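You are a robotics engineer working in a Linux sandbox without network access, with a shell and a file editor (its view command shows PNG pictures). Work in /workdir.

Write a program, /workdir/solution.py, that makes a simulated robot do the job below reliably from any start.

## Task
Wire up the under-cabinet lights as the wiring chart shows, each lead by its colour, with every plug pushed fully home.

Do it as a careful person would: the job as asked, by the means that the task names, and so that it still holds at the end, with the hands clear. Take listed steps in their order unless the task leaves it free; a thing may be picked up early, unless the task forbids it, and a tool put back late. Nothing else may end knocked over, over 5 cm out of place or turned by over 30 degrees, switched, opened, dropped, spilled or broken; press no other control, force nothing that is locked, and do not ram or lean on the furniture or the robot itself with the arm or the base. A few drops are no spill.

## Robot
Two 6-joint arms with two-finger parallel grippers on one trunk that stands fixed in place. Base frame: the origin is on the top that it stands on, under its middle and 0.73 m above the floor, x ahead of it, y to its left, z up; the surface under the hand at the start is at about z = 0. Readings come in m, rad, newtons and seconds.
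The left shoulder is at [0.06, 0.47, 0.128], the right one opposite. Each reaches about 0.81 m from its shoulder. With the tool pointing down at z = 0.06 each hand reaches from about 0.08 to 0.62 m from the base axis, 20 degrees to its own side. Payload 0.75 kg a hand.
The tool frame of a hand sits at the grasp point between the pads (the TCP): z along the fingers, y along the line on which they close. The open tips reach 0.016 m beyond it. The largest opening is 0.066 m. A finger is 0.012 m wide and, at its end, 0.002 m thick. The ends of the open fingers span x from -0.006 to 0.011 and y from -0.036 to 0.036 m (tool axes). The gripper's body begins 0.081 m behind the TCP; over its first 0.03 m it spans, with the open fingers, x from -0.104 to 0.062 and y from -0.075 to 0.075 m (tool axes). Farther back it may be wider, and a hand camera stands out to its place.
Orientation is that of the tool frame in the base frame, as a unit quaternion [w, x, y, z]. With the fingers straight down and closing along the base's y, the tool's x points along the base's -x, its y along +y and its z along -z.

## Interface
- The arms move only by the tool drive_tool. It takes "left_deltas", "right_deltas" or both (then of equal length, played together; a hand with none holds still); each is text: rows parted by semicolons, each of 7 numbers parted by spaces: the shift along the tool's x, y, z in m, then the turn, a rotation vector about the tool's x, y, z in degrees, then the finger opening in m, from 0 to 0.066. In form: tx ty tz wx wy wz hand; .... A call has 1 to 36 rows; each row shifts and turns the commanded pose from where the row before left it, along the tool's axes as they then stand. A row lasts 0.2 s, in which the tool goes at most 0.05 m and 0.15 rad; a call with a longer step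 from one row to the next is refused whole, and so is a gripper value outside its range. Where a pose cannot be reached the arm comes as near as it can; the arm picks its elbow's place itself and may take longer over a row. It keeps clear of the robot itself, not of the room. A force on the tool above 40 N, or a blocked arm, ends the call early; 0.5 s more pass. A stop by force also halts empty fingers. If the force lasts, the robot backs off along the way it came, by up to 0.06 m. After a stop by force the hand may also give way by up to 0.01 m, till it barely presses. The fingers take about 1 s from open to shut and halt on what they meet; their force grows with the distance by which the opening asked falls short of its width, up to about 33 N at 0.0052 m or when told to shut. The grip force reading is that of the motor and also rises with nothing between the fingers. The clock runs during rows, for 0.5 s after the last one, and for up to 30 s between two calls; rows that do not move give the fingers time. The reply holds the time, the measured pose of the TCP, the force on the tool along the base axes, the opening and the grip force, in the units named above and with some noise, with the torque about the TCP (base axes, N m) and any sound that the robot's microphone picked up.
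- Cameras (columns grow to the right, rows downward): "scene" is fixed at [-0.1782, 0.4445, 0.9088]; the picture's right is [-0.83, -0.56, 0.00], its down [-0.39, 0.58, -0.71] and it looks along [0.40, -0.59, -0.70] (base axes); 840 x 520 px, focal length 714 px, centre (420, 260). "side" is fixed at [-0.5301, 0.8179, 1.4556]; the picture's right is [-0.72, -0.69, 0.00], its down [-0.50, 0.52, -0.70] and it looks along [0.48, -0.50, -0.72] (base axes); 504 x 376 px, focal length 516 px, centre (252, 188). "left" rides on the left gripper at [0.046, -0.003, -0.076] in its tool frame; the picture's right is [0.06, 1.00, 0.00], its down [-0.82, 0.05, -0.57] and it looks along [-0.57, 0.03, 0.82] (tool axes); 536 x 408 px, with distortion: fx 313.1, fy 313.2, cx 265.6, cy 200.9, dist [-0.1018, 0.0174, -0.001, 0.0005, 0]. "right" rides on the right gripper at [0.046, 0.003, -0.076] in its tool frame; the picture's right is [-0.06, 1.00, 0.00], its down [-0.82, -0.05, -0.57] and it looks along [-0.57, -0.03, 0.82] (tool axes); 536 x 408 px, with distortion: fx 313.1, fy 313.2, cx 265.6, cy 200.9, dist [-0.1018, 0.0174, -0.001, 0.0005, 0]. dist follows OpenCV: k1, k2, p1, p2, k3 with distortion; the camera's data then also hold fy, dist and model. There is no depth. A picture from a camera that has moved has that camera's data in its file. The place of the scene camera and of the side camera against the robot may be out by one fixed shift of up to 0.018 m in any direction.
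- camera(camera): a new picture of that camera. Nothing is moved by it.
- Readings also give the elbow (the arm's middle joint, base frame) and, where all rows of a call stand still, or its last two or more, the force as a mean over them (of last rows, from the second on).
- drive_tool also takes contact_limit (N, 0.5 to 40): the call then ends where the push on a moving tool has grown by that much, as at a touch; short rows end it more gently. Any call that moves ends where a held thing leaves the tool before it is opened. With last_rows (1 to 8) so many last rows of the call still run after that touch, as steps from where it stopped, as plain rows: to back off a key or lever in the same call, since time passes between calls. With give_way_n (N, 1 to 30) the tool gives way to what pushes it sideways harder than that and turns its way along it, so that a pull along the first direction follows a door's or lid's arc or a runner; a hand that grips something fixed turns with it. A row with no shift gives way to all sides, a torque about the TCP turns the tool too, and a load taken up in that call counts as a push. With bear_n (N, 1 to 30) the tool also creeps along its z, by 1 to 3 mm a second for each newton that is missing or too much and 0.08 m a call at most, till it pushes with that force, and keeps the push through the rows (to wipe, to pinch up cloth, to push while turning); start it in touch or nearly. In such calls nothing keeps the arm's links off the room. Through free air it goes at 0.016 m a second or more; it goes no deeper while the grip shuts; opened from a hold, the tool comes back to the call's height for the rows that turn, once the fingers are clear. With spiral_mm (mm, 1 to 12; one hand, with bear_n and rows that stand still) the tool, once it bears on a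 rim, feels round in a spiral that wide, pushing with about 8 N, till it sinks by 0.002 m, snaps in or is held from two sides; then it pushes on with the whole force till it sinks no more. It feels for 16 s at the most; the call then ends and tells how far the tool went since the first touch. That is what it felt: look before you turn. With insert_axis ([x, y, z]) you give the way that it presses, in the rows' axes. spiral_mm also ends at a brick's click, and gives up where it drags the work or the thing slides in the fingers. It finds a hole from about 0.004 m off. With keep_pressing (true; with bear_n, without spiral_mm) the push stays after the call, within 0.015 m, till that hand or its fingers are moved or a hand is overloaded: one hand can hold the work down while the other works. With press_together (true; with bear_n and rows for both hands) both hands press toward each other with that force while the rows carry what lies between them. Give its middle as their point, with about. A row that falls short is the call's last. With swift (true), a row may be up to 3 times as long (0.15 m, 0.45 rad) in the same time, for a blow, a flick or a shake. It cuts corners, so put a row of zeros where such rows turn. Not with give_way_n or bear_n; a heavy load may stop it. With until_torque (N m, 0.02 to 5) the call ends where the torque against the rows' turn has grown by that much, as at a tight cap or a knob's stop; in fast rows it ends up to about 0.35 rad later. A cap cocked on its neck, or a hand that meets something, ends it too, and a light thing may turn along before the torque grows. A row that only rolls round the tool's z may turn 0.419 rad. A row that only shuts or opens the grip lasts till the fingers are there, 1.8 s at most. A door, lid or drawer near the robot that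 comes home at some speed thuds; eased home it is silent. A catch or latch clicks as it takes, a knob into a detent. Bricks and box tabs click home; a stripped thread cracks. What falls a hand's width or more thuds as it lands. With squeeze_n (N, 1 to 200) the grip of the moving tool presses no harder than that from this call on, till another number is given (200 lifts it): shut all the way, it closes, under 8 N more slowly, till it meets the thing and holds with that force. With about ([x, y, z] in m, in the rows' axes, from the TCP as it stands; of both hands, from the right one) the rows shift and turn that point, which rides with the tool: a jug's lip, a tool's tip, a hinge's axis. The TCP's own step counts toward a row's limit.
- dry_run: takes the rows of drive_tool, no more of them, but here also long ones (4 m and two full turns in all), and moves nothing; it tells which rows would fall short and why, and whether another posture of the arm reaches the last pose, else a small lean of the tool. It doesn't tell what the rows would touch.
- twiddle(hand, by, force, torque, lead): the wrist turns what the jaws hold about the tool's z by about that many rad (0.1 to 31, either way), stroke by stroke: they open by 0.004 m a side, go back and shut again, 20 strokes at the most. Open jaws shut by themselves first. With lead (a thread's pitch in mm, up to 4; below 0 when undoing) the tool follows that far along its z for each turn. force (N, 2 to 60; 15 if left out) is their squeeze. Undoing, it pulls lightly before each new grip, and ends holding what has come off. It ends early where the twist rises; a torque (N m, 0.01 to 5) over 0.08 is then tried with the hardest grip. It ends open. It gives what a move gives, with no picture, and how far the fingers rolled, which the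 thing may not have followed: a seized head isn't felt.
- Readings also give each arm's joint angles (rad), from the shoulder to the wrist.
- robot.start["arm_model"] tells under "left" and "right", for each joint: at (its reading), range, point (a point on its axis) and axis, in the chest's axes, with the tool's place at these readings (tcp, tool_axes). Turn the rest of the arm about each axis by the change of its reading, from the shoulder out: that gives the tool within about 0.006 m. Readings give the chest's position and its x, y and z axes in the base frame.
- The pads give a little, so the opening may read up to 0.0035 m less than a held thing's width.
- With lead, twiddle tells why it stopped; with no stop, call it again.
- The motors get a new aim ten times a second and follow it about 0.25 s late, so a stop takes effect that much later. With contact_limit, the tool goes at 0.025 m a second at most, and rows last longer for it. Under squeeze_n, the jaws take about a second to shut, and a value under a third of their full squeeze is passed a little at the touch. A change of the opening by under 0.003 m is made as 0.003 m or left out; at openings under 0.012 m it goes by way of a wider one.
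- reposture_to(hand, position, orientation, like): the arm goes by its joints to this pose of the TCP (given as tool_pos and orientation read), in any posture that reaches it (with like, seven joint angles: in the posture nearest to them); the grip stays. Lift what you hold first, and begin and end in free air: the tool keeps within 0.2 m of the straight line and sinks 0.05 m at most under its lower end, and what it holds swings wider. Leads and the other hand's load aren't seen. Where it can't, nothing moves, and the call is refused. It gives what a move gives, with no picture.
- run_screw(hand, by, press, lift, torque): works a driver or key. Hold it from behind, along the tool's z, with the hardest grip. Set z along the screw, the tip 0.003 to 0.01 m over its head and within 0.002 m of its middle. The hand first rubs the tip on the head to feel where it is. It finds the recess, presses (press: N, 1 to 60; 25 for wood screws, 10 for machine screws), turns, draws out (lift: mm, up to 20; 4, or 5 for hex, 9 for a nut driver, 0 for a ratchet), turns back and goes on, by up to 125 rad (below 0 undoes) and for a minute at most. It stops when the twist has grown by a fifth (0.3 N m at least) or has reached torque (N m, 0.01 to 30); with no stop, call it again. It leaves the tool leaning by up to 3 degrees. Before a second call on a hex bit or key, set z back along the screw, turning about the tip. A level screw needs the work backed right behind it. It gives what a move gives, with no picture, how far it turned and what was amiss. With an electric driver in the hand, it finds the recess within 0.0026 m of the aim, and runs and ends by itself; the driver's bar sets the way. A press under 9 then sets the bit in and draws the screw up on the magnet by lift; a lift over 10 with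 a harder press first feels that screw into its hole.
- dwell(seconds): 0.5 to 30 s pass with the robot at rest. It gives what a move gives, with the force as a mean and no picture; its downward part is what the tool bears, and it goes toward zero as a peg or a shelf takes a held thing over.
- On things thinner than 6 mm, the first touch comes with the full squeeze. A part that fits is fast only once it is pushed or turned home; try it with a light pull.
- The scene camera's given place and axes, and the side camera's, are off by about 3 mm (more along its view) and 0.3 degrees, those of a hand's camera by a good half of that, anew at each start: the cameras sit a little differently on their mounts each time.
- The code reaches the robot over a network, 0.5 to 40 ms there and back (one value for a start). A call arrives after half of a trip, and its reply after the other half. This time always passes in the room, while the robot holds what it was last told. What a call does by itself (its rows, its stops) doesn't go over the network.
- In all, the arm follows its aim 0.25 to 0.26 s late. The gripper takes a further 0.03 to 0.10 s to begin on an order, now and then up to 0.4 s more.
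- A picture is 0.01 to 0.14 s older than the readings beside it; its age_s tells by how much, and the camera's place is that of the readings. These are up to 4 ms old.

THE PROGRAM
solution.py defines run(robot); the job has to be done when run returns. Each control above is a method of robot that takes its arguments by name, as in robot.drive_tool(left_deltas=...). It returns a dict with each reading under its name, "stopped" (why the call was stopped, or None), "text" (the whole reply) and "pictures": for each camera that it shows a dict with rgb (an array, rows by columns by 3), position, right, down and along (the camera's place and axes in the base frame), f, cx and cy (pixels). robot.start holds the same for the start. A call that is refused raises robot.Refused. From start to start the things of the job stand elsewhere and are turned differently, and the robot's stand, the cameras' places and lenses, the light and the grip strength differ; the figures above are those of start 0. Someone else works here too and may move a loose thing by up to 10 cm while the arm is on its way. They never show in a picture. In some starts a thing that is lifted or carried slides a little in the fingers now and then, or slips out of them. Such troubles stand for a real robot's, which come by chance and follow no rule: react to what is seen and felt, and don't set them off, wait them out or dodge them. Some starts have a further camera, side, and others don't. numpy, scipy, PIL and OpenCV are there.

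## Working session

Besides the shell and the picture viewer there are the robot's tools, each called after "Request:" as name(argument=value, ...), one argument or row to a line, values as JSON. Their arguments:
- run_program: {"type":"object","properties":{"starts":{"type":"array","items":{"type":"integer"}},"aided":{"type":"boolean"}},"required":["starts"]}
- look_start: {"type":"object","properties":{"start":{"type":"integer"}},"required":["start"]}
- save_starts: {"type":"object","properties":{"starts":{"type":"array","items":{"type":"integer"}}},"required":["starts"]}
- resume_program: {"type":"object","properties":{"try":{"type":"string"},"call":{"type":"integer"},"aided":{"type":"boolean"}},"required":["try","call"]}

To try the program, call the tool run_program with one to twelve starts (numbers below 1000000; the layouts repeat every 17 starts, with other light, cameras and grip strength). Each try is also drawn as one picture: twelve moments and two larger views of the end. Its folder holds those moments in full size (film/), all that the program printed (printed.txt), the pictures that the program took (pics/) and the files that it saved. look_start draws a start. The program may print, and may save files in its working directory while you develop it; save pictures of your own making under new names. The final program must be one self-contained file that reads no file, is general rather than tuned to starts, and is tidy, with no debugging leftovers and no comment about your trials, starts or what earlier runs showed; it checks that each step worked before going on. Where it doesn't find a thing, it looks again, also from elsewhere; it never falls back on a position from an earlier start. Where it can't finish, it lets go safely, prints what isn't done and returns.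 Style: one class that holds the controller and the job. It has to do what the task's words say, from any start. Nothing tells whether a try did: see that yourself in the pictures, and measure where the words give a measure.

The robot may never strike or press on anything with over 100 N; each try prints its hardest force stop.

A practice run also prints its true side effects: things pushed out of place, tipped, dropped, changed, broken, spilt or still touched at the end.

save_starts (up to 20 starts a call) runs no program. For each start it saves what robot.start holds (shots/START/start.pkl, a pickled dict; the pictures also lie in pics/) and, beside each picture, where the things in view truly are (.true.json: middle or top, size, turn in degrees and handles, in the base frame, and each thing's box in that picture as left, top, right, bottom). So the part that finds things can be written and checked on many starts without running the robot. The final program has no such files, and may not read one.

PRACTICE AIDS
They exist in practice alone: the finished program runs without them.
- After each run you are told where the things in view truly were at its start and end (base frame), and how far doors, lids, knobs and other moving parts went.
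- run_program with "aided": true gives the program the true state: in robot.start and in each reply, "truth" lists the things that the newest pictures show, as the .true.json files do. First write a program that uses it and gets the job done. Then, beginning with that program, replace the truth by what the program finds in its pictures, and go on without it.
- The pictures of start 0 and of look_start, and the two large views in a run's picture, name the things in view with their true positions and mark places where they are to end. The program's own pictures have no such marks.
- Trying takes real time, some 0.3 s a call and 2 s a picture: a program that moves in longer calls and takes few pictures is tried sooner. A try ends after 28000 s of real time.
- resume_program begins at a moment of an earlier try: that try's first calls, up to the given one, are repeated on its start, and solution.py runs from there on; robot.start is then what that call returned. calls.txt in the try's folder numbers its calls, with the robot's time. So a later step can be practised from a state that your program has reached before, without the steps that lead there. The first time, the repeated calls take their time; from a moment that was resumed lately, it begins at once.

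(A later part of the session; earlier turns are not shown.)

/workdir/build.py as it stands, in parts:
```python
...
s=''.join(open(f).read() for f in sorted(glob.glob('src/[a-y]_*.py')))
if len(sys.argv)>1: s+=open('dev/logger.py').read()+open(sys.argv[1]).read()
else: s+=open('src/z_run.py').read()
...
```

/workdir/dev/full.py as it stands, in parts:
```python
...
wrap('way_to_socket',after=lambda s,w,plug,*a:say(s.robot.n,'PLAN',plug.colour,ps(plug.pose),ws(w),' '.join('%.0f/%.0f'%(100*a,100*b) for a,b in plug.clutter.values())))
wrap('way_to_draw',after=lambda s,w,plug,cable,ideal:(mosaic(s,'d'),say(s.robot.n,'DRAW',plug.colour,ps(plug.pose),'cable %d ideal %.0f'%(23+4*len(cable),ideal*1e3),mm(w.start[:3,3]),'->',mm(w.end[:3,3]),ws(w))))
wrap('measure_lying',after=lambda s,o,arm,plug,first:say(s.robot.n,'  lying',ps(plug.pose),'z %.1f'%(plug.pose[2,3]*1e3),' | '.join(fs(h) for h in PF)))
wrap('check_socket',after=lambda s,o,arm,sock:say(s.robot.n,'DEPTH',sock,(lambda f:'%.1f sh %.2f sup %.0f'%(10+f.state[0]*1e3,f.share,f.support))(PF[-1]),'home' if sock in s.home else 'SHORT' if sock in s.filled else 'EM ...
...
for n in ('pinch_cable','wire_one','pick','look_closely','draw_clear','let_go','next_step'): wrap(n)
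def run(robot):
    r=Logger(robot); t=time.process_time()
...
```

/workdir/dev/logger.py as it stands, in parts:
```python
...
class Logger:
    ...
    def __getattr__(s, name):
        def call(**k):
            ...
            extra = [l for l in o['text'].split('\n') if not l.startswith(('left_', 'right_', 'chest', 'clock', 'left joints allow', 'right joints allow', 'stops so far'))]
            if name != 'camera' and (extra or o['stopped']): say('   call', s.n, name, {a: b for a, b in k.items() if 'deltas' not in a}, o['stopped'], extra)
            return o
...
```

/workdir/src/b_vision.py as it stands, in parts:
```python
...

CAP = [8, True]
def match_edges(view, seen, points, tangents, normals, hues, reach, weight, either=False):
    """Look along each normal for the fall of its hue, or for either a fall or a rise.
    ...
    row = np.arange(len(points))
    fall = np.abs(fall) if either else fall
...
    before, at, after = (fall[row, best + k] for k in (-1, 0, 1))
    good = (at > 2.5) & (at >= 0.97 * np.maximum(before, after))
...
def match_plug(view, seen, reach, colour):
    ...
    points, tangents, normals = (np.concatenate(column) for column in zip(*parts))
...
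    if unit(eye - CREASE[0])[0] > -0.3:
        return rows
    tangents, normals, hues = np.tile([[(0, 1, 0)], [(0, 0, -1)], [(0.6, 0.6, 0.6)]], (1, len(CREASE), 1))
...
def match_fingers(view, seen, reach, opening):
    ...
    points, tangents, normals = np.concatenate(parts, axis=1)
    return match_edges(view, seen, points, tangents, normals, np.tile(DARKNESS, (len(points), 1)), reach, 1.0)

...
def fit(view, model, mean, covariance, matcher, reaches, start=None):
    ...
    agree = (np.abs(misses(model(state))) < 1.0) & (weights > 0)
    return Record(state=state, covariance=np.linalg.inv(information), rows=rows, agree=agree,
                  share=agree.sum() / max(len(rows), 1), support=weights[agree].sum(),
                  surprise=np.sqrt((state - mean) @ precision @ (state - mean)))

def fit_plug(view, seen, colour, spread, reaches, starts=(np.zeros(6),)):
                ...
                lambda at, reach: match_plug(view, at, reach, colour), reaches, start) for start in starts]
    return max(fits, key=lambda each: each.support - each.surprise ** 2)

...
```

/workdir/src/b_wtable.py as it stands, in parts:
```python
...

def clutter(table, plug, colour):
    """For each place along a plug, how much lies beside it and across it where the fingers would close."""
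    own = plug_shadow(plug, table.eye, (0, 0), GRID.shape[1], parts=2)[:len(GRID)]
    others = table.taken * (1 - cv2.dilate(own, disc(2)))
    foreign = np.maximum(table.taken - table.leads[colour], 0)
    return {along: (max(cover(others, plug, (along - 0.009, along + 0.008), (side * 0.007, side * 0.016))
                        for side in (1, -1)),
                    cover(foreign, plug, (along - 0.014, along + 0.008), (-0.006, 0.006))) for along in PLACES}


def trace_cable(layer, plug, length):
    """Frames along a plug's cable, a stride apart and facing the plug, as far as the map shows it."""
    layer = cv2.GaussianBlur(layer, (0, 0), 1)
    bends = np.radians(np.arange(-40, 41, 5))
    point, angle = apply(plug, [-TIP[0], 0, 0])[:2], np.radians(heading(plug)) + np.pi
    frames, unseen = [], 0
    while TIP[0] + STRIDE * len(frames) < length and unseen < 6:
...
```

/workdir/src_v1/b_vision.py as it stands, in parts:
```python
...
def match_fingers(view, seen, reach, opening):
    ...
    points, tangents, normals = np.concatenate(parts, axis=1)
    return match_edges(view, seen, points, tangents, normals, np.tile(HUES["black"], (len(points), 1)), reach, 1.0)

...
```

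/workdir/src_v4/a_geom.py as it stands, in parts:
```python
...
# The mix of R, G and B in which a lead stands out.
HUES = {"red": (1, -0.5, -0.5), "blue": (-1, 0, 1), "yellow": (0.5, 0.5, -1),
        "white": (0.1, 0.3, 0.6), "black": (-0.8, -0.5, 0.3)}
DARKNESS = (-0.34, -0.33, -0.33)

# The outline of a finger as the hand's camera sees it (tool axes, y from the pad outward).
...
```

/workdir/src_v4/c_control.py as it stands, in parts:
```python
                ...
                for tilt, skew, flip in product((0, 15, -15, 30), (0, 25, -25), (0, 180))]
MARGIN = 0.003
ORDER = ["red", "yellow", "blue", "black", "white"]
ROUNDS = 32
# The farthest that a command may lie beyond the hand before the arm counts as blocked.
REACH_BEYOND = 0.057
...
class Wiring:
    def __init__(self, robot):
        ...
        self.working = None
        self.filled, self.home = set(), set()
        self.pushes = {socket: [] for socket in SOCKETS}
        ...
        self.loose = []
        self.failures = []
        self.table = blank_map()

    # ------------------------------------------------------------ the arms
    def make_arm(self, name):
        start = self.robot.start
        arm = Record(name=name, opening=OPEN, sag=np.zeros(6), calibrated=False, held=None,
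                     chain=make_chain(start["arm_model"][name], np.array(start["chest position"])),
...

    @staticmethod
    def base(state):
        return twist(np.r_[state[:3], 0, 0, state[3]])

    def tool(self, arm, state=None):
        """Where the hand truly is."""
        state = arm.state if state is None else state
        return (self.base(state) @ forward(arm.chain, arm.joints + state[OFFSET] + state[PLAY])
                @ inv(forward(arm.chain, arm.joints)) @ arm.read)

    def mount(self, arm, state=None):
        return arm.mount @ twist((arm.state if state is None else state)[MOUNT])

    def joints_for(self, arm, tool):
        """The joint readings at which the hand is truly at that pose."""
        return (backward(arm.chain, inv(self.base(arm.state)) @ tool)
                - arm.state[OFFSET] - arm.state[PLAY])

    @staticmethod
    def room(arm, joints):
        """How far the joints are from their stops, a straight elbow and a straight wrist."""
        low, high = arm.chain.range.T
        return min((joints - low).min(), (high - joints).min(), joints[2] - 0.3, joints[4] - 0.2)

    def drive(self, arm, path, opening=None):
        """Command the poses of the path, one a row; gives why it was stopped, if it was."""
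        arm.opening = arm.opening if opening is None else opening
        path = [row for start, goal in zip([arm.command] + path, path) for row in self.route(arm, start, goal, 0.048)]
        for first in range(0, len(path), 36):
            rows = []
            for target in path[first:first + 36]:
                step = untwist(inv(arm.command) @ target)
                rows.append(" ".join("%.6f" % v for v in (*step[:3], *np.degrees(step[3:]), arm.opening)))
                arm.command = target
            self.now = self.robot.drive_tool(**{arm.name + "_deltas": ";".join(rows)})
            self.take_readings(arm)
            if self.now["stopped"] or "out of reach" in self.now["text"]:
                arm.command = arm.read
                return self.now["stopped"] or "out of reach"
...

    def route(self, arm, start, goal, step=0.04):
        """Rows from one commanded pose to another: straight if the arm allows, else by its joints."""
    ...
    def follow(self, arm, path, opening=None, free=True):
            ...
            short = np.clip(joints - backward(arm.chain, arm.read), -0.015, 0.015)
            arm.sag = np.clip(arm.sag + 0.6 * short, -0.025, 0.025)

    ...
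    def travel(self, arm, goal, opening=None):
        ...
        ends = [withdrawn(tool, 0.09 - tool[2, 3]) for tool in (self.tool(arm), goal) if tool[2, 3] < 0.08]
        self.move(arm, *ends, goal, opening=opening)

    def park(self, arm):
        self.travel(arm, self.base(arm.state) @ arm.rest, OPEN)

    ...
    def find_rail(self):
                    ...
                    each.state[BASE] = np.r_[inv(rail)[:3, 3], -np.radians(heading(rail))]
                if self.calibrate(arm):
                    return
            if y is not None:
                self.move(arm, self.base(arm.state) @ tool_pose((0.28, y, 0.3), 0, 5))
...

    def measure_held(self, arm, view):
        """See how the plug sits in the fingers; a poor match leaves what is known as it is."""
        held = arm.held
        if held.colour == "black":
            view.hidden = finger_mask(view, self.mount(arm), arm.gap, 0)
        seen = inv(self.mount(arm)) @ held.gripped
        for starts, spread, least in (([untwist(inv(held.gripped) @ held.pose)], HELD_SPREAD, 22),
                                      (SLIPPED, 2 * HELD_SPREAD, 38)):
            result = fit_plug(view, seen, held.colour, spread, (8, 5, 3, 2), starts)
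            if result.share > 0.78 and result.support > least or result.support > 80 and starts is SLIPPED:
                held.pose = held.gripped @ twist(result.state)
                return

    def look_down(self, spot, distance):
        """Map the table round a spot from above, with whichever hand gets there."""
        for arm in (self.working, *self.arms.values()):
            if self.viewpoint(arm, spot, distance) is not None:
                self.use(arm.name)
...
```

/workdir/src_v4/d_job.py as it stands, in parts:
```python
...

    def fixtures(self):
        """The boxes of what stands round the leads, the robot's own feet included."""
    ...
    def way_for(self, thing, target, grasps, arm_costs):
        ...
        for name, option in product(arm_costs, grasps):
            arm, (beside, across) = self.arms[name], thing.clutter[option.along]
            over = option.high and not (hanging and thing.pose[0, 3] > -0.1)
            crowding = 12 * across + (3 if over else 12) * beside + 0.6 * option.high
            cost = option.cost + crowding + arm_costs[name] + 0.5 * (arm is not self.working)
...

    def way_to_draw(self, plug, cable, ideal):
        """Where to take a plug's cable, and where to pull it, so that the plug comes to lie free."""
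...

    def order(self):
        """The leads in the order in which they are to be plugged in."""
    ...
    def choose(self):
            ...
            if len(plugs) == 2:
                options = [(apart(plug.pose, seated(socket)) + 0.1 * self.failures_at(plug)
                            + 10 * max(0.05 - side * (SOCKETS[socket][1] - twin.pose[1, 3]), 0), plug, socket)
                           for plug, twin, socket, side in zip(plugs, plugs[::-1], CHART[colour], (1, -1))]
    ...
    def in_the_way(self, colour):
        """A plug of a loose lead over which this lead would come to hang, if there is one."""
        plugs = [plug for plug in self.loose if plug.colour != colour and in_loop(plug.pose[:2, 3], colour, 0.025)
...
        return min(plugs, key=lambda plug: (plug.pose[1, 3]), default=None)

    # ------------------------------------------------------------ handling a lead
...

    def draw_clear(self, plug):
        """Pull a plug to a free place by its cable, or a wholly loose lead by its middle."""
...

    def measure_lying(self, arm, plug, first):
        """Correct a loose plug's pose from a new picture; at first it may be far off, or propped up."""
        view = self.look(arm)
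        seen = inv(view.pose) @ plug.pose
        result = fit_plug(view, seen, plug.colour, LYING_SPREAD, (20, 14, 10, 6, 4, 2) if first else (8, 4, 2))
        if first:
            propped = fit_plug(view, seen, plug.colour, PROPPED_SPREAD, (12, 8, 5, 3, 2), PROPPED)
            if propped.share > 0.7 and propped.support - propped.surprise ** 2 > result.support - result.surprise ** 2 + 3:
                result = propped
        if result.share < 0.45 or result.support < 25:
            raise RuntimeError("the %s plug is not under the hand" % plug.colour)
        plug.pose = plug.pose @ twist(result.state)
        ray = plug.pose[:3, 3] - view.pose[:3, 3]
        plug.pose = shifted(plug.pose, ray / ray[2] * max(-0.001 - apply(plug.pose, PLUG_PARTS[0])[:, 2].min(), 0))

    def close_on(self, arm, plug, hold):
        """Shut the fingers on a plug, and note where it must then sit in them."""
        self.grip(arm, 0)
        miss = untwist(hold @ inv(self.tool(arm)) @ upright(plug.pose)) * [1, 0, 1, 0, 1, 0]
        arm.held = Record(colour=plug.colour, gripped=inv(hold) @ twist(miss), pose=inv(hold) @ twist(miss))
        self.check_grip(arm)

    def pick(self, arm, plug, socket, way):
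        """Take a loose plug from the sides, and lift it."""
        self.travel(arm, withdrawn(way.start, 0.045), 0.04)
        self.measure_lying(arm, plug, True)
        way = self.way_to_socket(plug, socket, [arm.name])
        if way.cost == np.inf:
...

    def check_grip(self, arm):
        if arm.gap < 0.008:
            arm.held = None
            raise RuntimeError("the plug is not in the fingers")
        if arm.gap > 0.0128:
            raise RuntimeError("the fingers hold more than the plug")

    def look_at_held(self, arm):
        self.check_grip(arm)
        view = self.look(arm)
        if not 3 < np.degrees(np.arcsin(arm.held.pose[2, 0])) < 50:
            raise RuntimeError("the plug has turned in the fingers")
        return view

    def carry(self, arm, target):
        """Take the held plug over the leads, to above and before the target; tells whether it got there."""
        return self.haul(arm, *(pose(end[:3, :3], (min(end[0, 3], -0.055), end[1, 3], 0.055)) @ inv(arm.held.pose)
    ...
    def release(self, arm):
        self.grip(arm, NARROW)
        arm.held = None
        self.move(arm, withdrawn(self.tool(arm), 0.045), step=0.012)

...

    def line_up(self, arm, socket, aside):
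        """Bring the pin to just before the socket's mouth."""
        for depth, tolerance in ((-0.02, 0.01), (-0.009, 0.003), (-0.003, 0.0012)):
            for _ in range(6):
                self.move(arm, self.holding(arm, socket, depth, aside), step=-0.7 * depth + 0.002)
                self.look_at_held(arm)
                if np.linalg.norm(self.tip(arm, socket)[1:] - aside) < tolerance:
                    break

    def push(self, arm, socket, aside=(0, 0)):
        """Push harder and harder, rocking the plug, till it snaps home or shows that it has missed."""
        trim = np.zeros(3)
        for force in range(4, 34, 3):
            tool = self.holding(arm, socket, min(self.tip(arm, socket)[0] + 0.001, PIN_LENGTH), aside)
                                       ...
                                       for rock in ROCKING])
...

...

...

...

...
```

```bash
cd /workdir && python3 - <<'EOF'
def sub(f,a,b,n=1):
    s=open(f).read(); assert s.count(a)>=1,(f,a); open(f,'w').write(s.replace(a,b,n))
def between(f,a,b,new):
    s=open(f).read(); i=s.index(a); j=s.index(b,i) if b else len(s); open(f,'w').write(s[:i]+new+s[j:])
A,V,T,C,J=['src/%s.py'%n for n in ('a_geom','b_vision','b_wtable','c_control','d_job')]
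# black edges
sub(V,'CAP = [8, True]\n','')
sub(V,'''    fall = np.abs(fall) if either else fall
    best = ((np.minimum(fall, CAP[0]) + 0.1 * fall if either else fall) * (1 - 0.4 * (steps / reach) ** 2))[:, 1:-1].argmax(1) + 1
''','''    merit = fall
    if either:
        fall = np.abs(fall)
        merit = np.minimum(fall, 8) + 0.1 * fall
    best = (merit * (1 - 0.4 * (steps / reach) ** 2))[:, 1:-1].argmax(1) + 1
''')
sub(V,'''    rows = match_edges(view, seen, points, tangents, normals, np.tile(HUES[colour], (len(points), 1)), reach, 2.0, colour == "black" and CAP[1])
''','''    rows = match_edges(view, seen, points, tangents, normals, np.tile(HUES[colour], (len(points), 1)), reach, 2.0,
                       either=colour == "black")
''')
sub(A,'''HUES = {"red": (1, -0.5, -0.5), "blue": (-1, 0, 1), "yellow": (0.5, 0.5, -1),
        "white": (0.1, 0.3, 0.6), "black": (-0.8, -0.5, 0.3)}
DARKNESS = (-0.34, -0.33, -0.33)
''','''HUES = {"red": (1, -0.5, -0.5), "blue": (-1, 0, 1), "yellow": (0.5, 0.5, -1),
        "white": (0.1, 0.3, 0.6), "black": (-0.34, -0.33, -0.33)}
''')
sub(V,'np.tile(DARKNESS, (len(points), 1)), reach, 1.0)','np.tile(HUES["black"], (len(points), 1)), reach, 1.0)')
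between(C,'    def measure_held(','    def look_down(','''    def measure_held(self, arm, view):
        """See how the plug sits in the fingers; a poor match leaves what is known as it is."""
        held = arm.held
        searches = [([untwist(inv(held.gripped) @ held.pose)], HELD_SPREAD, (8, 5, 3, 2), 22),
                    (SLIPPED, 2 * HELD_SPREAD, (8, 5, 3, 2), 38)]
        if held.colour == "black":
            # It is as dark as the fingers and the devices, so it is searched for only against the table.
            view.hidden = finger_mask(view, self.mount(arm), arm.gap, 0)
            if apply(self.tool(arm) @ held.pose, TIP)[0] > -0.04:
                searches = [(searches[0][0], HELD_SPREAD, (5, 3, 2), 22)]
        for starts, spread, reaches, least in searches:
            result = fit_plug(view, inv(self.mount(arm)) @ held.gripped, held.colour, spread, reaches, starts)
            if result.share > 0.78 and result.support > least or result.support > 80 and starts is SLIPPED:
                held.pose = held.gripped @ twist(result.state)
                return

''')
# solid clutter
between(T,'def clutter(','def trace_cable(','''def clutter(table, plug, colour):
    """For each place along a plug, how much cable lies beside it, and what else is in the fingers' way."""
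    own = plug_shadow(plug, table.eye, (0, 0), GRID.shape[1], parts=2)[:len(GRID)]
    others = table.taken * (1 - cv2.dilate(own, disc(2)))
    plugs = cv2.morphologyEx(others, cv2.MORPH_OPEN, disc(3))
    foreign = np.maximum(table.taken - table.leads[colour], 0)

    def beside(layer, along):
        return max(cover(layer, plug, (along - 0.009, along + 0.008), (side * 0.007, side * 0.016)) for side in (1, -1))

    return {along: (beside(others, along),
                    beside(plugs, along) + cover(foreign, plug, (along - 0.014, along + 0.008), (-0.006, 0.006)))
            for along in PLACES}


''')
sub(J,'arm, (beside, across) = self','arm, (beside, blocked) = self'); sub(J,'12 * across','12 * blocked')
# rows, resync, reach
between(C,'    def drive(','    def route(','''    @staticmethod
    def deltas(arm, path):
        """The rows that take the arm's command along the path."""
        steps = [untwist(inv(start) @ goal) for start, goal in zip([arm.command] + path, path)]
        rows = [" ".join("%.6f" % v for v in (*step[:3], *np.degrees(step[3:]), arm.opening)) for step in steps]
        return {arm.name + "_deltas": ";".join(rows)}

    def drive(self, arm, path, opening=None):
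        """Command the poses of the path, one a row; gives why it was stopped, if it was."""
        arm.opening = arm.opening if opening is None else opening
        path = [row for start, goal in zip([arm.command] + path, path) for row in self.route(arm, start, goal, 0.048)]
        for first in range(0, len(path), MOST_ROWS):
            part = path[first:first + MOST_ROWS]
            self.now = self.robot.drive_tool(**self.deltas(arm, part))
            self.take_readings(arm)
            arm.command = part[-1]
            if "snap" in self.now["text"] and arm.held:
                self.note_snap(arm)
            if self.now["stopped"] or "out of reach" in self.now["text"]:
                arm.command, arm.adrift = arm.read, True
                return self.now["stopped"] or "the hand cannot get there"
        return None

    def restate_command(self, arm):
        """After a stop the commanded pose is only roughly known; give it anew, as a whole pose."""
        arm.adrift = False
        x, y, z, w = Rotation.from_matrix(arm.command[:3, :3]).as_quat().tolist()
        self.now = self.robot.reposture_to(hand=arm.name, position=arm.command[:3, 3].tolist(),
                                           orientation=[w, x, y, z], like=list(self.now[arm.name + "_joint angles"]))
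        self.take_readings(arm)

    def within_reach(self, arm, *tools):
        """Ask the robot whether the hand can go through these poses without meeting its body."""
        path = self.path_through(arm, tools, 0.04)[1:]
        rows = self.deltas(arm, path[::-(len(path) // MOST_ROWS + 1)][::-1])
        return "fall short" not in self.robot.dry_run(**rows)["text"]

''')
sub(C,'calibrated=False, held=None,','calibrated=False, adrift=False, held=None,')
sub(C,'''        self.move(arm, *ends, goal, opening=opening)
''','''        self.move(arm, *ends, goal, opening=opening)
        if arm.adrift and goal[2, 3] > 0.1:
            self.restate_command(arm)
''')
sub(C,'short, -0.025, 0.025)','short, -0.035, 0.035)')
sub(C,'''MARGIN = 0.003
ORDER = ["red", "yellow", "blue", "black", "white"]
ROUNDS = 32
''','''# How far the hand stays from what stands round it, and the cost of clutter from which a plug is first pulled clear.
MARGIN, CROWDED = 0.003, 1.6
# The long leads go in first, so that they are not dragged across the short ones once these hang from the rail.
ORDER = ["red", "yellow", "blue", "black", "white"]
MOST_STEPS, MOST_ROWS = 60, 36
''')
sub(C,'self.filled, self.home = set(), set()','self.filled, self.snapped, self.home = set(), set(), set()')
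sub(C,'''        self.failures = []
''','''        self.failures = []
        self.widths = [0.0109]
''')
between(J,'    def way_to_draw(','    def order(','''    def free_spots(self, plugs):
        """Places to pull one plug to, or both plugs of a lead, each with its cost."""
        colour, width = plugs[0].colour, 0.025 * len(plugs)
        middle = np.mean([plug.pose for plug in plugs], axis=0)
        others = np.maximum(self.table.taken - self.table.leads[colour], 0)
        earlier = self.order()[:self.order().index(colour)]
        for x, y in product(np.arange(-0.1, -0.25, -0.015), middle[1, 3] + np.arange(-0.12, 0.13, 0.03)):
            spot, back = lying(x, y, 0), middle[0, 3] - x
            if apart(spot, middle) > 0.04 and (back > 0.02 or len(plugs) == 1) and abs(y - 0.04) < 0.34:
                yield (4 * abs(back) + 8 * abs(y - middle[1, 3]) + 2 * (back <= 0.02)
                       + 15 * cover(others, spot, (-0.04, 0.03), (-width, width))
                       + sum(apart(spot, other.pose) < width + 0.015 for other in self.loose)
                       + sum(in_loop((x, y + side * (width - 0.025)), lead, 0.04)
                             for side in (1, -1) for lead in earlier)), spot[:3, 3], spot[:3, 3] - middle[:3, 3]

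    def way_to_draw(self, plugs, cable, ideal):
        """Where to take a cable, about that far along it, and where to pull it so that its plugs come to lie free."""
        colour = plugs[0].colour
        anchors = [seated(socket) for socket in CHART[colour] if socket in self.filled]
        others = np.maximum(self.table.taken - self.table.leads[colour], 0)
        grips, options = [], []
        for index, frame in list(enumerate(cable))[2::2]:
            length = TIP[0] + STRIDE * (index + 1)
            around = (max(cover(self.table.taken, frame, (-0.009, 0.009), (side * 0.006, side * 0.018))
                          for side in (1, -1)), cover(others, frame, (-0.009, 0.009), (-0.006, 0.006)))
            grips.append(Record(pose=frame, length=length, clutter={0: around},
                                cost=25 * abs(length - ideal) + 12 * sum(around) + self.nearness(frame)))
        grips.sort(key=lambda grip: grip.cost)
        for grip, (cost, spot, shift) in product(grips[:6], self.free_spots(plugs)):
            outward = unit(unit(shift) - [shift[0] < -0.02, 0, 0])
            target = pose(grip.pose[:3, :3], spot + (grip.length - 0.008) * outward)
            if all(apart(target, anchor) < 0.85 * (LEAD_LENGTH[colour] - grip.length) for anchor in anchors):
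                options.append((grip.cost + cost + self.nearness(target), grip, target))
        for _, grip, target in sorted(options, key=lambda option: option[0])[:80]:
            way = self.way_for(grip, target, CABLE_GRASPS, dict.fromkeys(self.arms, 0))
            way.lift = [0, 0, 0.04 if len(plugs) == 2 else 0.015]
            if way.cost < way.crowding + 2.5 and (way.arm is not self.working or self.within_reach(
                    way.arm, withdrawn(way.start, 0.04), shifted(way.start, [0, 0, -0.002]),
                    shifted(way.start, way.lift), shifted(way.end, way.lift), way.end)):
                return way
        return None

''')
sub(J,'''    def fixtures(self):''','''    def nearness(self, frame):
        """A cost that grows as a place nears the foot of an arm, where the hand has no room."""
        shoulders = apply(self.base(self.working.state), [arm.chain.shoulder for arm in self.arms.values()])
        return 15 * max(0.19 - np.linalg.norm(shoulders[:, :2] - frame[:2, 3], axis=1).min(), 0)

    def fixtures(self):''')
sub(J,'''apart(plug.pose, seated(socket)) + 0.1 * self.failures_at(plug)
''','''apart(plug.pose, seated(socket)) + 0.1 * self.failures_at(plug) + self.nearness(plug.pose)
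''')
sub(J,'''        """A plug of a loose lead over which this lead would come to hang, if there is one."""
        plugs = [plug for plug in self.loose if plug.colour != colour and in_loop(plug.pose[:2, 3], colour, 0.025)
                 and len(self.free_sockets(plug.colour)) == 2 and self.draws[plug.colour] < 2]
        return min(plugs, key=lambda plug: (plug.pose[1, 3]), default=None)
''','''        """The plugs of a loose lead over which this lead would come to hang, if there is one."""
        plugs = sorted(self.loose, key=lambda plug: plug.pose[1, 3])
        for plug in plugs:
            if (plug.colour != colour and in_loop(plug.pose[:2, 3], colour, 0.025)
                    and len(self.free_sockets(plug.colour)) == 2 and self.draws[plug.colour] < 2):
                return [other for other in plugs if other.colour == plug.colour]
        return None
''')
between(J,'    def draw_clear(','    def measure_lying(','''    def draw_clear(self, *plugs):
        """Pull a plug to a free place by its cable, or both by the lead's middle; tells whether that was possible."""
        colour = plugs[0].colour
        self.draws[colour] += 1
        ideal = LEAD_LENGTH[colour] / 2 if len(plugs) == 2 else 0.06
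        way = self.way_to_draw(plugs, self.follow_cable(plugs[0], ideal + 0.05), ideal)
        if way is None:
            return False
        arm = self.use(way.arm.name)
        self.pinch_cable(arm, way.start)
        self.draws[colour] += 1
        self.haul(arm, shifted(way.start, way.lift), shifted(way.end, way.lift))
        self.move(arm, shifted(self.tool(arm), [0, 0, way.end[2, 3] + 0.008 - self.tool(arm)[2, 3]]), step=0.012)
        self.release(arm)
        return True

''')
between(J,'    def measure_lying(','    def close_on(','''    def measure_lying(self, arm, plug, first):
        """Correct a loose plug's pose from a new picture; at first it may be far off, or propped up."""
        view = self.look(arm)
        seen = inv(view.pose) @ plug.pose
        result = fit_plug(view, seen, plug.colour, LYING_SPREAD, (8, 4, 2))
        if first or result.share < 0.6:
            result = fit_plug(view, seen, plug.colour, LYING_SPREAD, (20, 14, 10, 6, 4, 2))
            propped = fit_plug(view, seen, plug.colour, PROPPED_SPREAD, (12, 8, 5, 3, 2), PROPPED)
            if propped.share > 0.7 and propped.merit > result.merit + 3:
                result = propped
        if result.share < 0.45 or result.support < 25:
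            raise RuntimeError("the %s plug is not under the hand" % plug.colour)
        plug.pose = plug.pose @ twist(result.state)
        ray = plug.pose[:3, 3] - view.pose[:3, 3]
        plug.pose = shifted(plug.pose, ray / ray[2] * max(-0.001 - apply(plug.pose, PLUG_PARTS[0])[:, 2].min(), 0))

''')
sub(V,'''    return Record(state=state, covariance=np.linalg.inv(information), rows=rows, agree=agree,
                  share=agree.sum() / max(len(rows), 1), support=weights[agree].sum(),
                  surprise=np.sqrt((state - mean) @ precision @ (state - mean)))''','''    support, surprise = weights[agree].sum(), np.sqrt((state - mean) @ precision @ (state - mean))
    return Record(state=state, covariance=np.linalg.inv(information), share=agree.sum() / max(len(rows), 1), rows=rows, agree=agree,
                  support=support, surprise=surprise, merit=support - surprise ** 2)''')
sub(V,'key=lambda each: each.support - each.surprise ** 2','key=lambda each: each.merit')
between(J,'    def close_on(','    def pick(','''    def close_on(self, arm, plug, hold):
        """Shut the fingers on a plug and nothing else, and note where it must then sit in them."""
        self.grip(arm, 0)
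        if arm.gap < 0.008:
            raise RuntimeError("the fingers have missed the %s plug" % plug.colour)
        self.widths.append(arm.gap)
        if arm.gap > min(np.median(self.widths) + 0.00035, 0.0128):
            raise RuntimeError("the fingers hold more than the %s plug" % plug.colour)
        miss = untwist(hold @ inv(self.tool(arm)) @ upright(plug.pose)) * [1, 0, 1, 0, 1, 0]
        arm.held = Record(colour=plug.colour, gripped=inv(hold) @ twist(miss), pose=inv(hold) @ twist(miss))

''')
between(J,'    def check_grip(','    def carry(','''    def look_at_held(self, arm):
        """Check that the plug is still well in the fingers, and see where it is."""
        if arm.gap < 0.008:
            raise RuntimeError("the %s plug has slipped out of the fingers" % arm.held.colour)
        self.look(arm)
        if arm.gap > 0.0128 or not 3 < np.degrees(np.arcsin(arm.held.pose[2, 0])) < 50:
            raise RuntimeError("the %s plug has turned in the fingers" % arm.held.colour)

''')
sub(J,'''        self.grip(arm, NARROW)
        arm.held = None
''','''        arm.held = None
        self.grip(arm, float(np.clip(arm.gap + 0.013, NARROW, OPEN)))
''')
between(J,'    def line_up(','    def push(','''    def line_up(self, arm, socket, aside):
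        """Bring the pin to just before the socket's mouth; tells whether it is there."""
        for depth, tolerance in ((-0.02, 0.01), (-0.009, 0.003), (-0.003, 0.0012)):
            for _ in range(6):
                self.move(arm, self.holding(arm, socket, depth, aside), step=-0.7 * depth + 0.002)
                self.look_at_held(arm)
                miss = np.linalg.norm(self.tip(arm, socket)[1:] - aside)
                if miss < tolerance:
                    break
        return miss < 0.004

    def note_snap(self, arm):
        """A snap was heard: the held plug has gone home."""
        for socket in CHART[arm.held.colour]:
            if np.linalg.norm(self.tip(arm, socket)) < 0.025:
                for known in (self.filled, self.snapped, self.home):
                    known.add(socket)

''')
sub(J,'''            if "snap" in self.now["text"]:
                self.filled.add(socket)
                self.home.add(socket)
''','')
between(J,'    def plug_in(','    def leave(','''    def plug_in(self, arm, socket):
        """Try the held plug in its socket, a little to the sides too, till its pin goes in."""
        for aside in 0.0012 * np.array([(0, 0), (0, 0), (0, 1), (0, -1), (1, 0), (-1, 0)]):
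            if self.line_up(arm, socket, aside):
                self.move(arm, self.holding(arm, socket, 0.004, aside), step=0.002, free=False)
                self.look_at_held(arm)
                self.push(arm, socket, aside)
                if socket in self.filled:
                    return
            self.move(arm, shifted(self.tool(arm), [-0.045 - self.tip(arm, socket)[0], 0, 0]), step=0.006, free=False)
            self.look_at_held(arm)
        raise RuntimeError("the pin does not find the socket '%s'" % socket)

    def check_socket(self, arm, socket):
        """Note what a new picture shows of a socket; gives the pose of the plug in it, if one is seen."""
        view = self.look(arm)
        seen = inv(view.pose)
        result = fit_plug(view, seen @ seated(socket), LEAD_FOR[socket], SEATED_SPREAD, (6, 4, 2),
                          [np.r_[short, np.zeros(5)] for short in (0, -0.003, -0.006)])
        if result.share < 0.9 and match_socket(view, seen, SOCKETS[socket], 4) is not None:
            for known in (self.filled, self.snapped, self.home):
                known.discard(socket)
            self.pushes[socket].clear()
            return None
        if result.share < 0.6 or result.support < 40:
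            return None
        if result.state[0] > -0.0007 and (socket in self.snapped or len(self.pushes[socket]) > 2):
            self.home.add(socket)
        elif result.state[0] < (-0.002 if result.share > 0.9 else -0.0035):
            self.home.discard(socket)
        return seated(socket) @ twist(result.state)

''')
sub(J,'''        way = self.way_to_socket(plug, socket)
        arm = self.use(way.arm.name)
        self.travel(arm, withdrawn(way.start, 0.045), NARROW)
''','''        way = self.way_to_socket(plug, socket)
        self.pushes[socket].append(way.arm.name)
        arm = self.use(way.arm.name)
        self.travel(arm, withdrawn(way.start, 0.045), NARROW)
''')
between(J,'    def leave(','    def press_home(','')
sub(J,'''        self.push(arm, socket)
        self.leave(arm, socket)
''','''        self.push(arm, socket)
        self.release(arm)
        self.check_socket(arm, socket)
''')
between(J,'    def let_go(','    # ------------------------------------------------------------ the job','''    def put_down(self, arm):
        """Lay the held plug on a free spot near where it is."""
        plug = self.tool(arm) @ arm.held.pose
        if plug[0, 3] > -0.045:
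            self.move(arm, shifted(self.tool(arm), [-0.05 - plug[0, 3], 0, 0]), step=0.006, free=False)
        spots = [lying(min(plug[0, 3], -0.085) - back, plug[1, 3] + side, heading(plug))
                 for back, side in product((0, 0.025, 0.05), (0, -0.025, 0.025))]
        self.carry(arm, min(spots, key=lambda spot: apart(spot, plug)
                            + cover(self.table.taken, spot, (-0.03, 0.025), (-0.02, 0.02))))
        plug = self.tool(arm) @ arm.held.pose
        spot = lying(*plug[:2, 3], heading(plug))
        self.failures += [spot, spot]
        for height in (0.015, 0.003):
            self.move(arm, shifted(spot, [0, 0, height]) @ inv(arm.held.pose), step=0.01, free=height > 0.01)

    def let_go(self):
        """Put down what the working hand holds, unless it is in a socket, and lift the hand clear."""
        arm = self.working
        if arm.opening >= NARROW:
            return
        try:
            self.grip(arm, 0)
            if (arm.held and arm.gap > 0.008
                    and all(np.abs(self.tip(arm, socket) - [0.008, 0, 0]).max() > 0.005 for socket in self.filled)):
                self.put_down(arm)
        finally:
            self.release(arm)

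''')
between(J,'    def wire_one(','    def inspect(','''    def wire_one(self):
        """Take one loose plug to its socket, or clear the way for that."""
        self.survey()
        plug, socket = self.choose()
        if plug is None:
            if not self.draw_clear(self.hidden_plug()):
                raise RuntimeError("a hidden plug cannot be pulled out")
            return
        obstacle = self.in_the_way(plug.colour)
        if obstacle and self.draw_clear(*obstacle):
            return
        failures = self.failures_at(plug)
        self.failures.append(plug.pose)
        self.look_closely(plug)
        way = self.way_to_socket(plug, socket)
        draw_first = failures % 2 == 0 if way.crowding > CROWDED else failures % 3 == 2
        if (draw_first or way.cost == np.inf) and self.draw_clear(plug):
            return
        if way.cost == np.inf:
            raise RuntimeError("the %s plug cannot be reached" % plug.colour)
        arm = self.use(way.arm.name)
        self.pick(arm, plug, socket, way)
        if not self.carry(arm, seated(socket)):
            raise RuntimeError("the %s lead has caught on something" % plug.colour)
        self.plug_in(arm, socket)
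        self.failures.pop()
        self.loose = [other for other in self.loose if other is not plug]
        self.pushes[socket].append(arm.name)
        self.release(arm)
        self.check_socket(arm, socket)

''')
between(J,'    def run(',None,'''    def attempt(self, step):
        """Run a step, and report the trouble if it meets any."""
        try:
            return step()
        except (RuntimeError, self.robot.Refused) as trouble:
            print("Trouble:", trouble)
            return False

    def run(self):
        try:
            if self.attempt(self.find_rail):
                for _ in range(MOST_STEPS):
                    if self.attempt(self.next_step):
                        break
        finally:
            self.attempt(self.let_go)
            if self.working.calibrated:
                self.attempt(lambda: self.park(self.working))
            for socket in SOCKETS:
                if socket not in self.home:
                    print("Not done: the %s lead is %s '%s'." % (
                        LEAD_FOR[socket], "not fully home in" if socket in self.filled else "not plugged into", socket))
''')
sub(C,'''                if self.calibrate(arm):
                    return
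''','''                if self.calibrate(arm):
                    return True
''')
sub(J,'''        if short and (len(self.pushes[short]) < 3 or''','''        if short and (len(self.pushes[short]) < 4 or''')
D='dev/full.py'
between(D,"wrap('way_to_draw'","wrap('measure_lying'","""wrap('way_to_draw',after=lambda s,w,plugs,cable,ideal:(mosaic(s,'d'),say(s.robot.n,'DRAW',plugs[0].colour,ps(plugs[0].pose),'cable %d ideal %.0f'%(23+4*len(cable),ideal*1e3),*((mm(w.start[:3,3]),'->',mm(w.end[:3,3]),ws(w)) if w else ('TROUBLE impossible',)))))
wrap('restate_command',after=lambda s,o,a:say(s.robot.n,'RESYNC'))
""")
sub('dev/logger.py',"if name != 'camera' and","if name not in ('camera','dry_run') and")
EOF
python3 build.py dev/full.py && python3 - <<'EOF'
import re
s=open('t36.py').read()
s=s.replace("w.table=t; return w","w.table=t; w.within_reach=lambda *a:True; return w").replace("w.way_to_draw(p,c,.129)","w.way_to_draw([q for q in w.loose if q.colour=='white'],c,.129)").replace("w.way_to_draw(p,c,.06)","w.way_to_draw([p],c,.06)")
s+='''
w=load('010_start104',332,'0352_s')
for p in w.loose:
    if p.colour=='blue':
        t=time.time(); c=trace_cable(w.table.leads['blue'],p.pose,.11); x=w.way_to_draw([p],c,.06); print(p.pose[:2,3],len(c),x and ws(x),time.time()-t)
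w=load('010_start104',294,'0286_s')
for p in w.loose:
    if p.colour=='blue':
        t=time.time(); c=trace_cable(w.table.leads['blue'],p.pose,.11); x=w.way_to_draw([p],c,.06); print(p.pose[:2,3],len(c),x and ws(x),time.time()-t)
'''
open('t36.py','w').write(s)
EOF
python3 t36.py
```

```text
[6, 44, 93, 158, 221, 237, 287, 327, 391, 439, 507, 556, 575, 602, 639, 669, 699, 729, 759, 789, 819, 849, 879, 909, 939, 969]
('left tilt 14 cost 1.6 crowd 0.0', array([-0.1887,  0.3243,  0.0158]), array([-0.3146,  0.3196,  0.0158])) 1.6168162822723389
white [-0.0677  0.2373] 45.00000000000041
11 ('right tilt 0 cost 4.2 crowd 4.2', array([-0.0901,  0.2154,  0.016 ]), array([-0.1186,  0.1032,  0.016 ])) 0.031296730041503906
[-0.194 -0.013] 22 ('right tilt 0 cost 0.0 crowd 0.0', array([-0.2478, -0.0005,  0.016 ]), array([-0.2825, -0.0141,  0.016 ])) 0.0418696403503418
[-0.273 -0.147] 12 ('right tilt 0 cost 0.2 crowd 0.2', array([-0.3096, -0.0954,  0.016 ]), array([-0.1438, -0.15  ,  0.016 ])) 0.0404508113861084
[-0.215 -0.047] 7 ('right tilt 0 cost 0.1 crowd 0.1', array([-0.2622, -0.0459,  0.016 ]), array([-0.2662,  0.0383,  0.016 ])) 0.028681278228759766
[-0.19   -0.0361] 18 ('right tilt 0 cost 0.0 crowd 0.0', array([-0.2437, -0.0229,  0.016 ]), array([-0.2598,  0.0496,  0.016 ])) 0.04319334030151367
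```

```bash
cd /workdir; ls; wc -l src/*.py solution.py
```

```text
build.py
cal1.py
cal2.py
cal3.py
dev
explib.py
g0.py
k1.py
k2.py
k3.py
kin.py
lag.pkl
lay.pkl
lg.sh
lib.py
m2.py
maps.py
mont.py
ov.py
params.pkl
params2.pkl
pics
poses.pkl
pv.py
rail.py
rg.sh
runs
shots
solution.py
src
src_v1
src_v2
src_v3
src_v4
start0
t1.py
t10.py
t11.py
t12.py
t13.py
t14.py
t15.py
t16.py
t17.py
t18.py
t19.py
t2.py
t20.py
t21.py
t22.py
t23.py
t24.py
t25.py
t26.py
t27.py
t28.py
t29.py
t3.py
t30.py
t31.py
t32.py
t33.py
t34.py
t35.py
t36.py
t37.py
t38.py
t39.py
t4.py
t40.py
t41.py
t42.py
t43.py
t44.py
t5.py
t6.py
t7.py
t8.py
t9.py
v
vis.py
vw.py
z.py
   248 src/a_geom.py
   333 src/b_vision.py
   185 src/b_wtable.py
   348 src/c_control.py
   497 src/d_job.py
     4 src/z_run.py
  1709 solution.py
  3324 total
```

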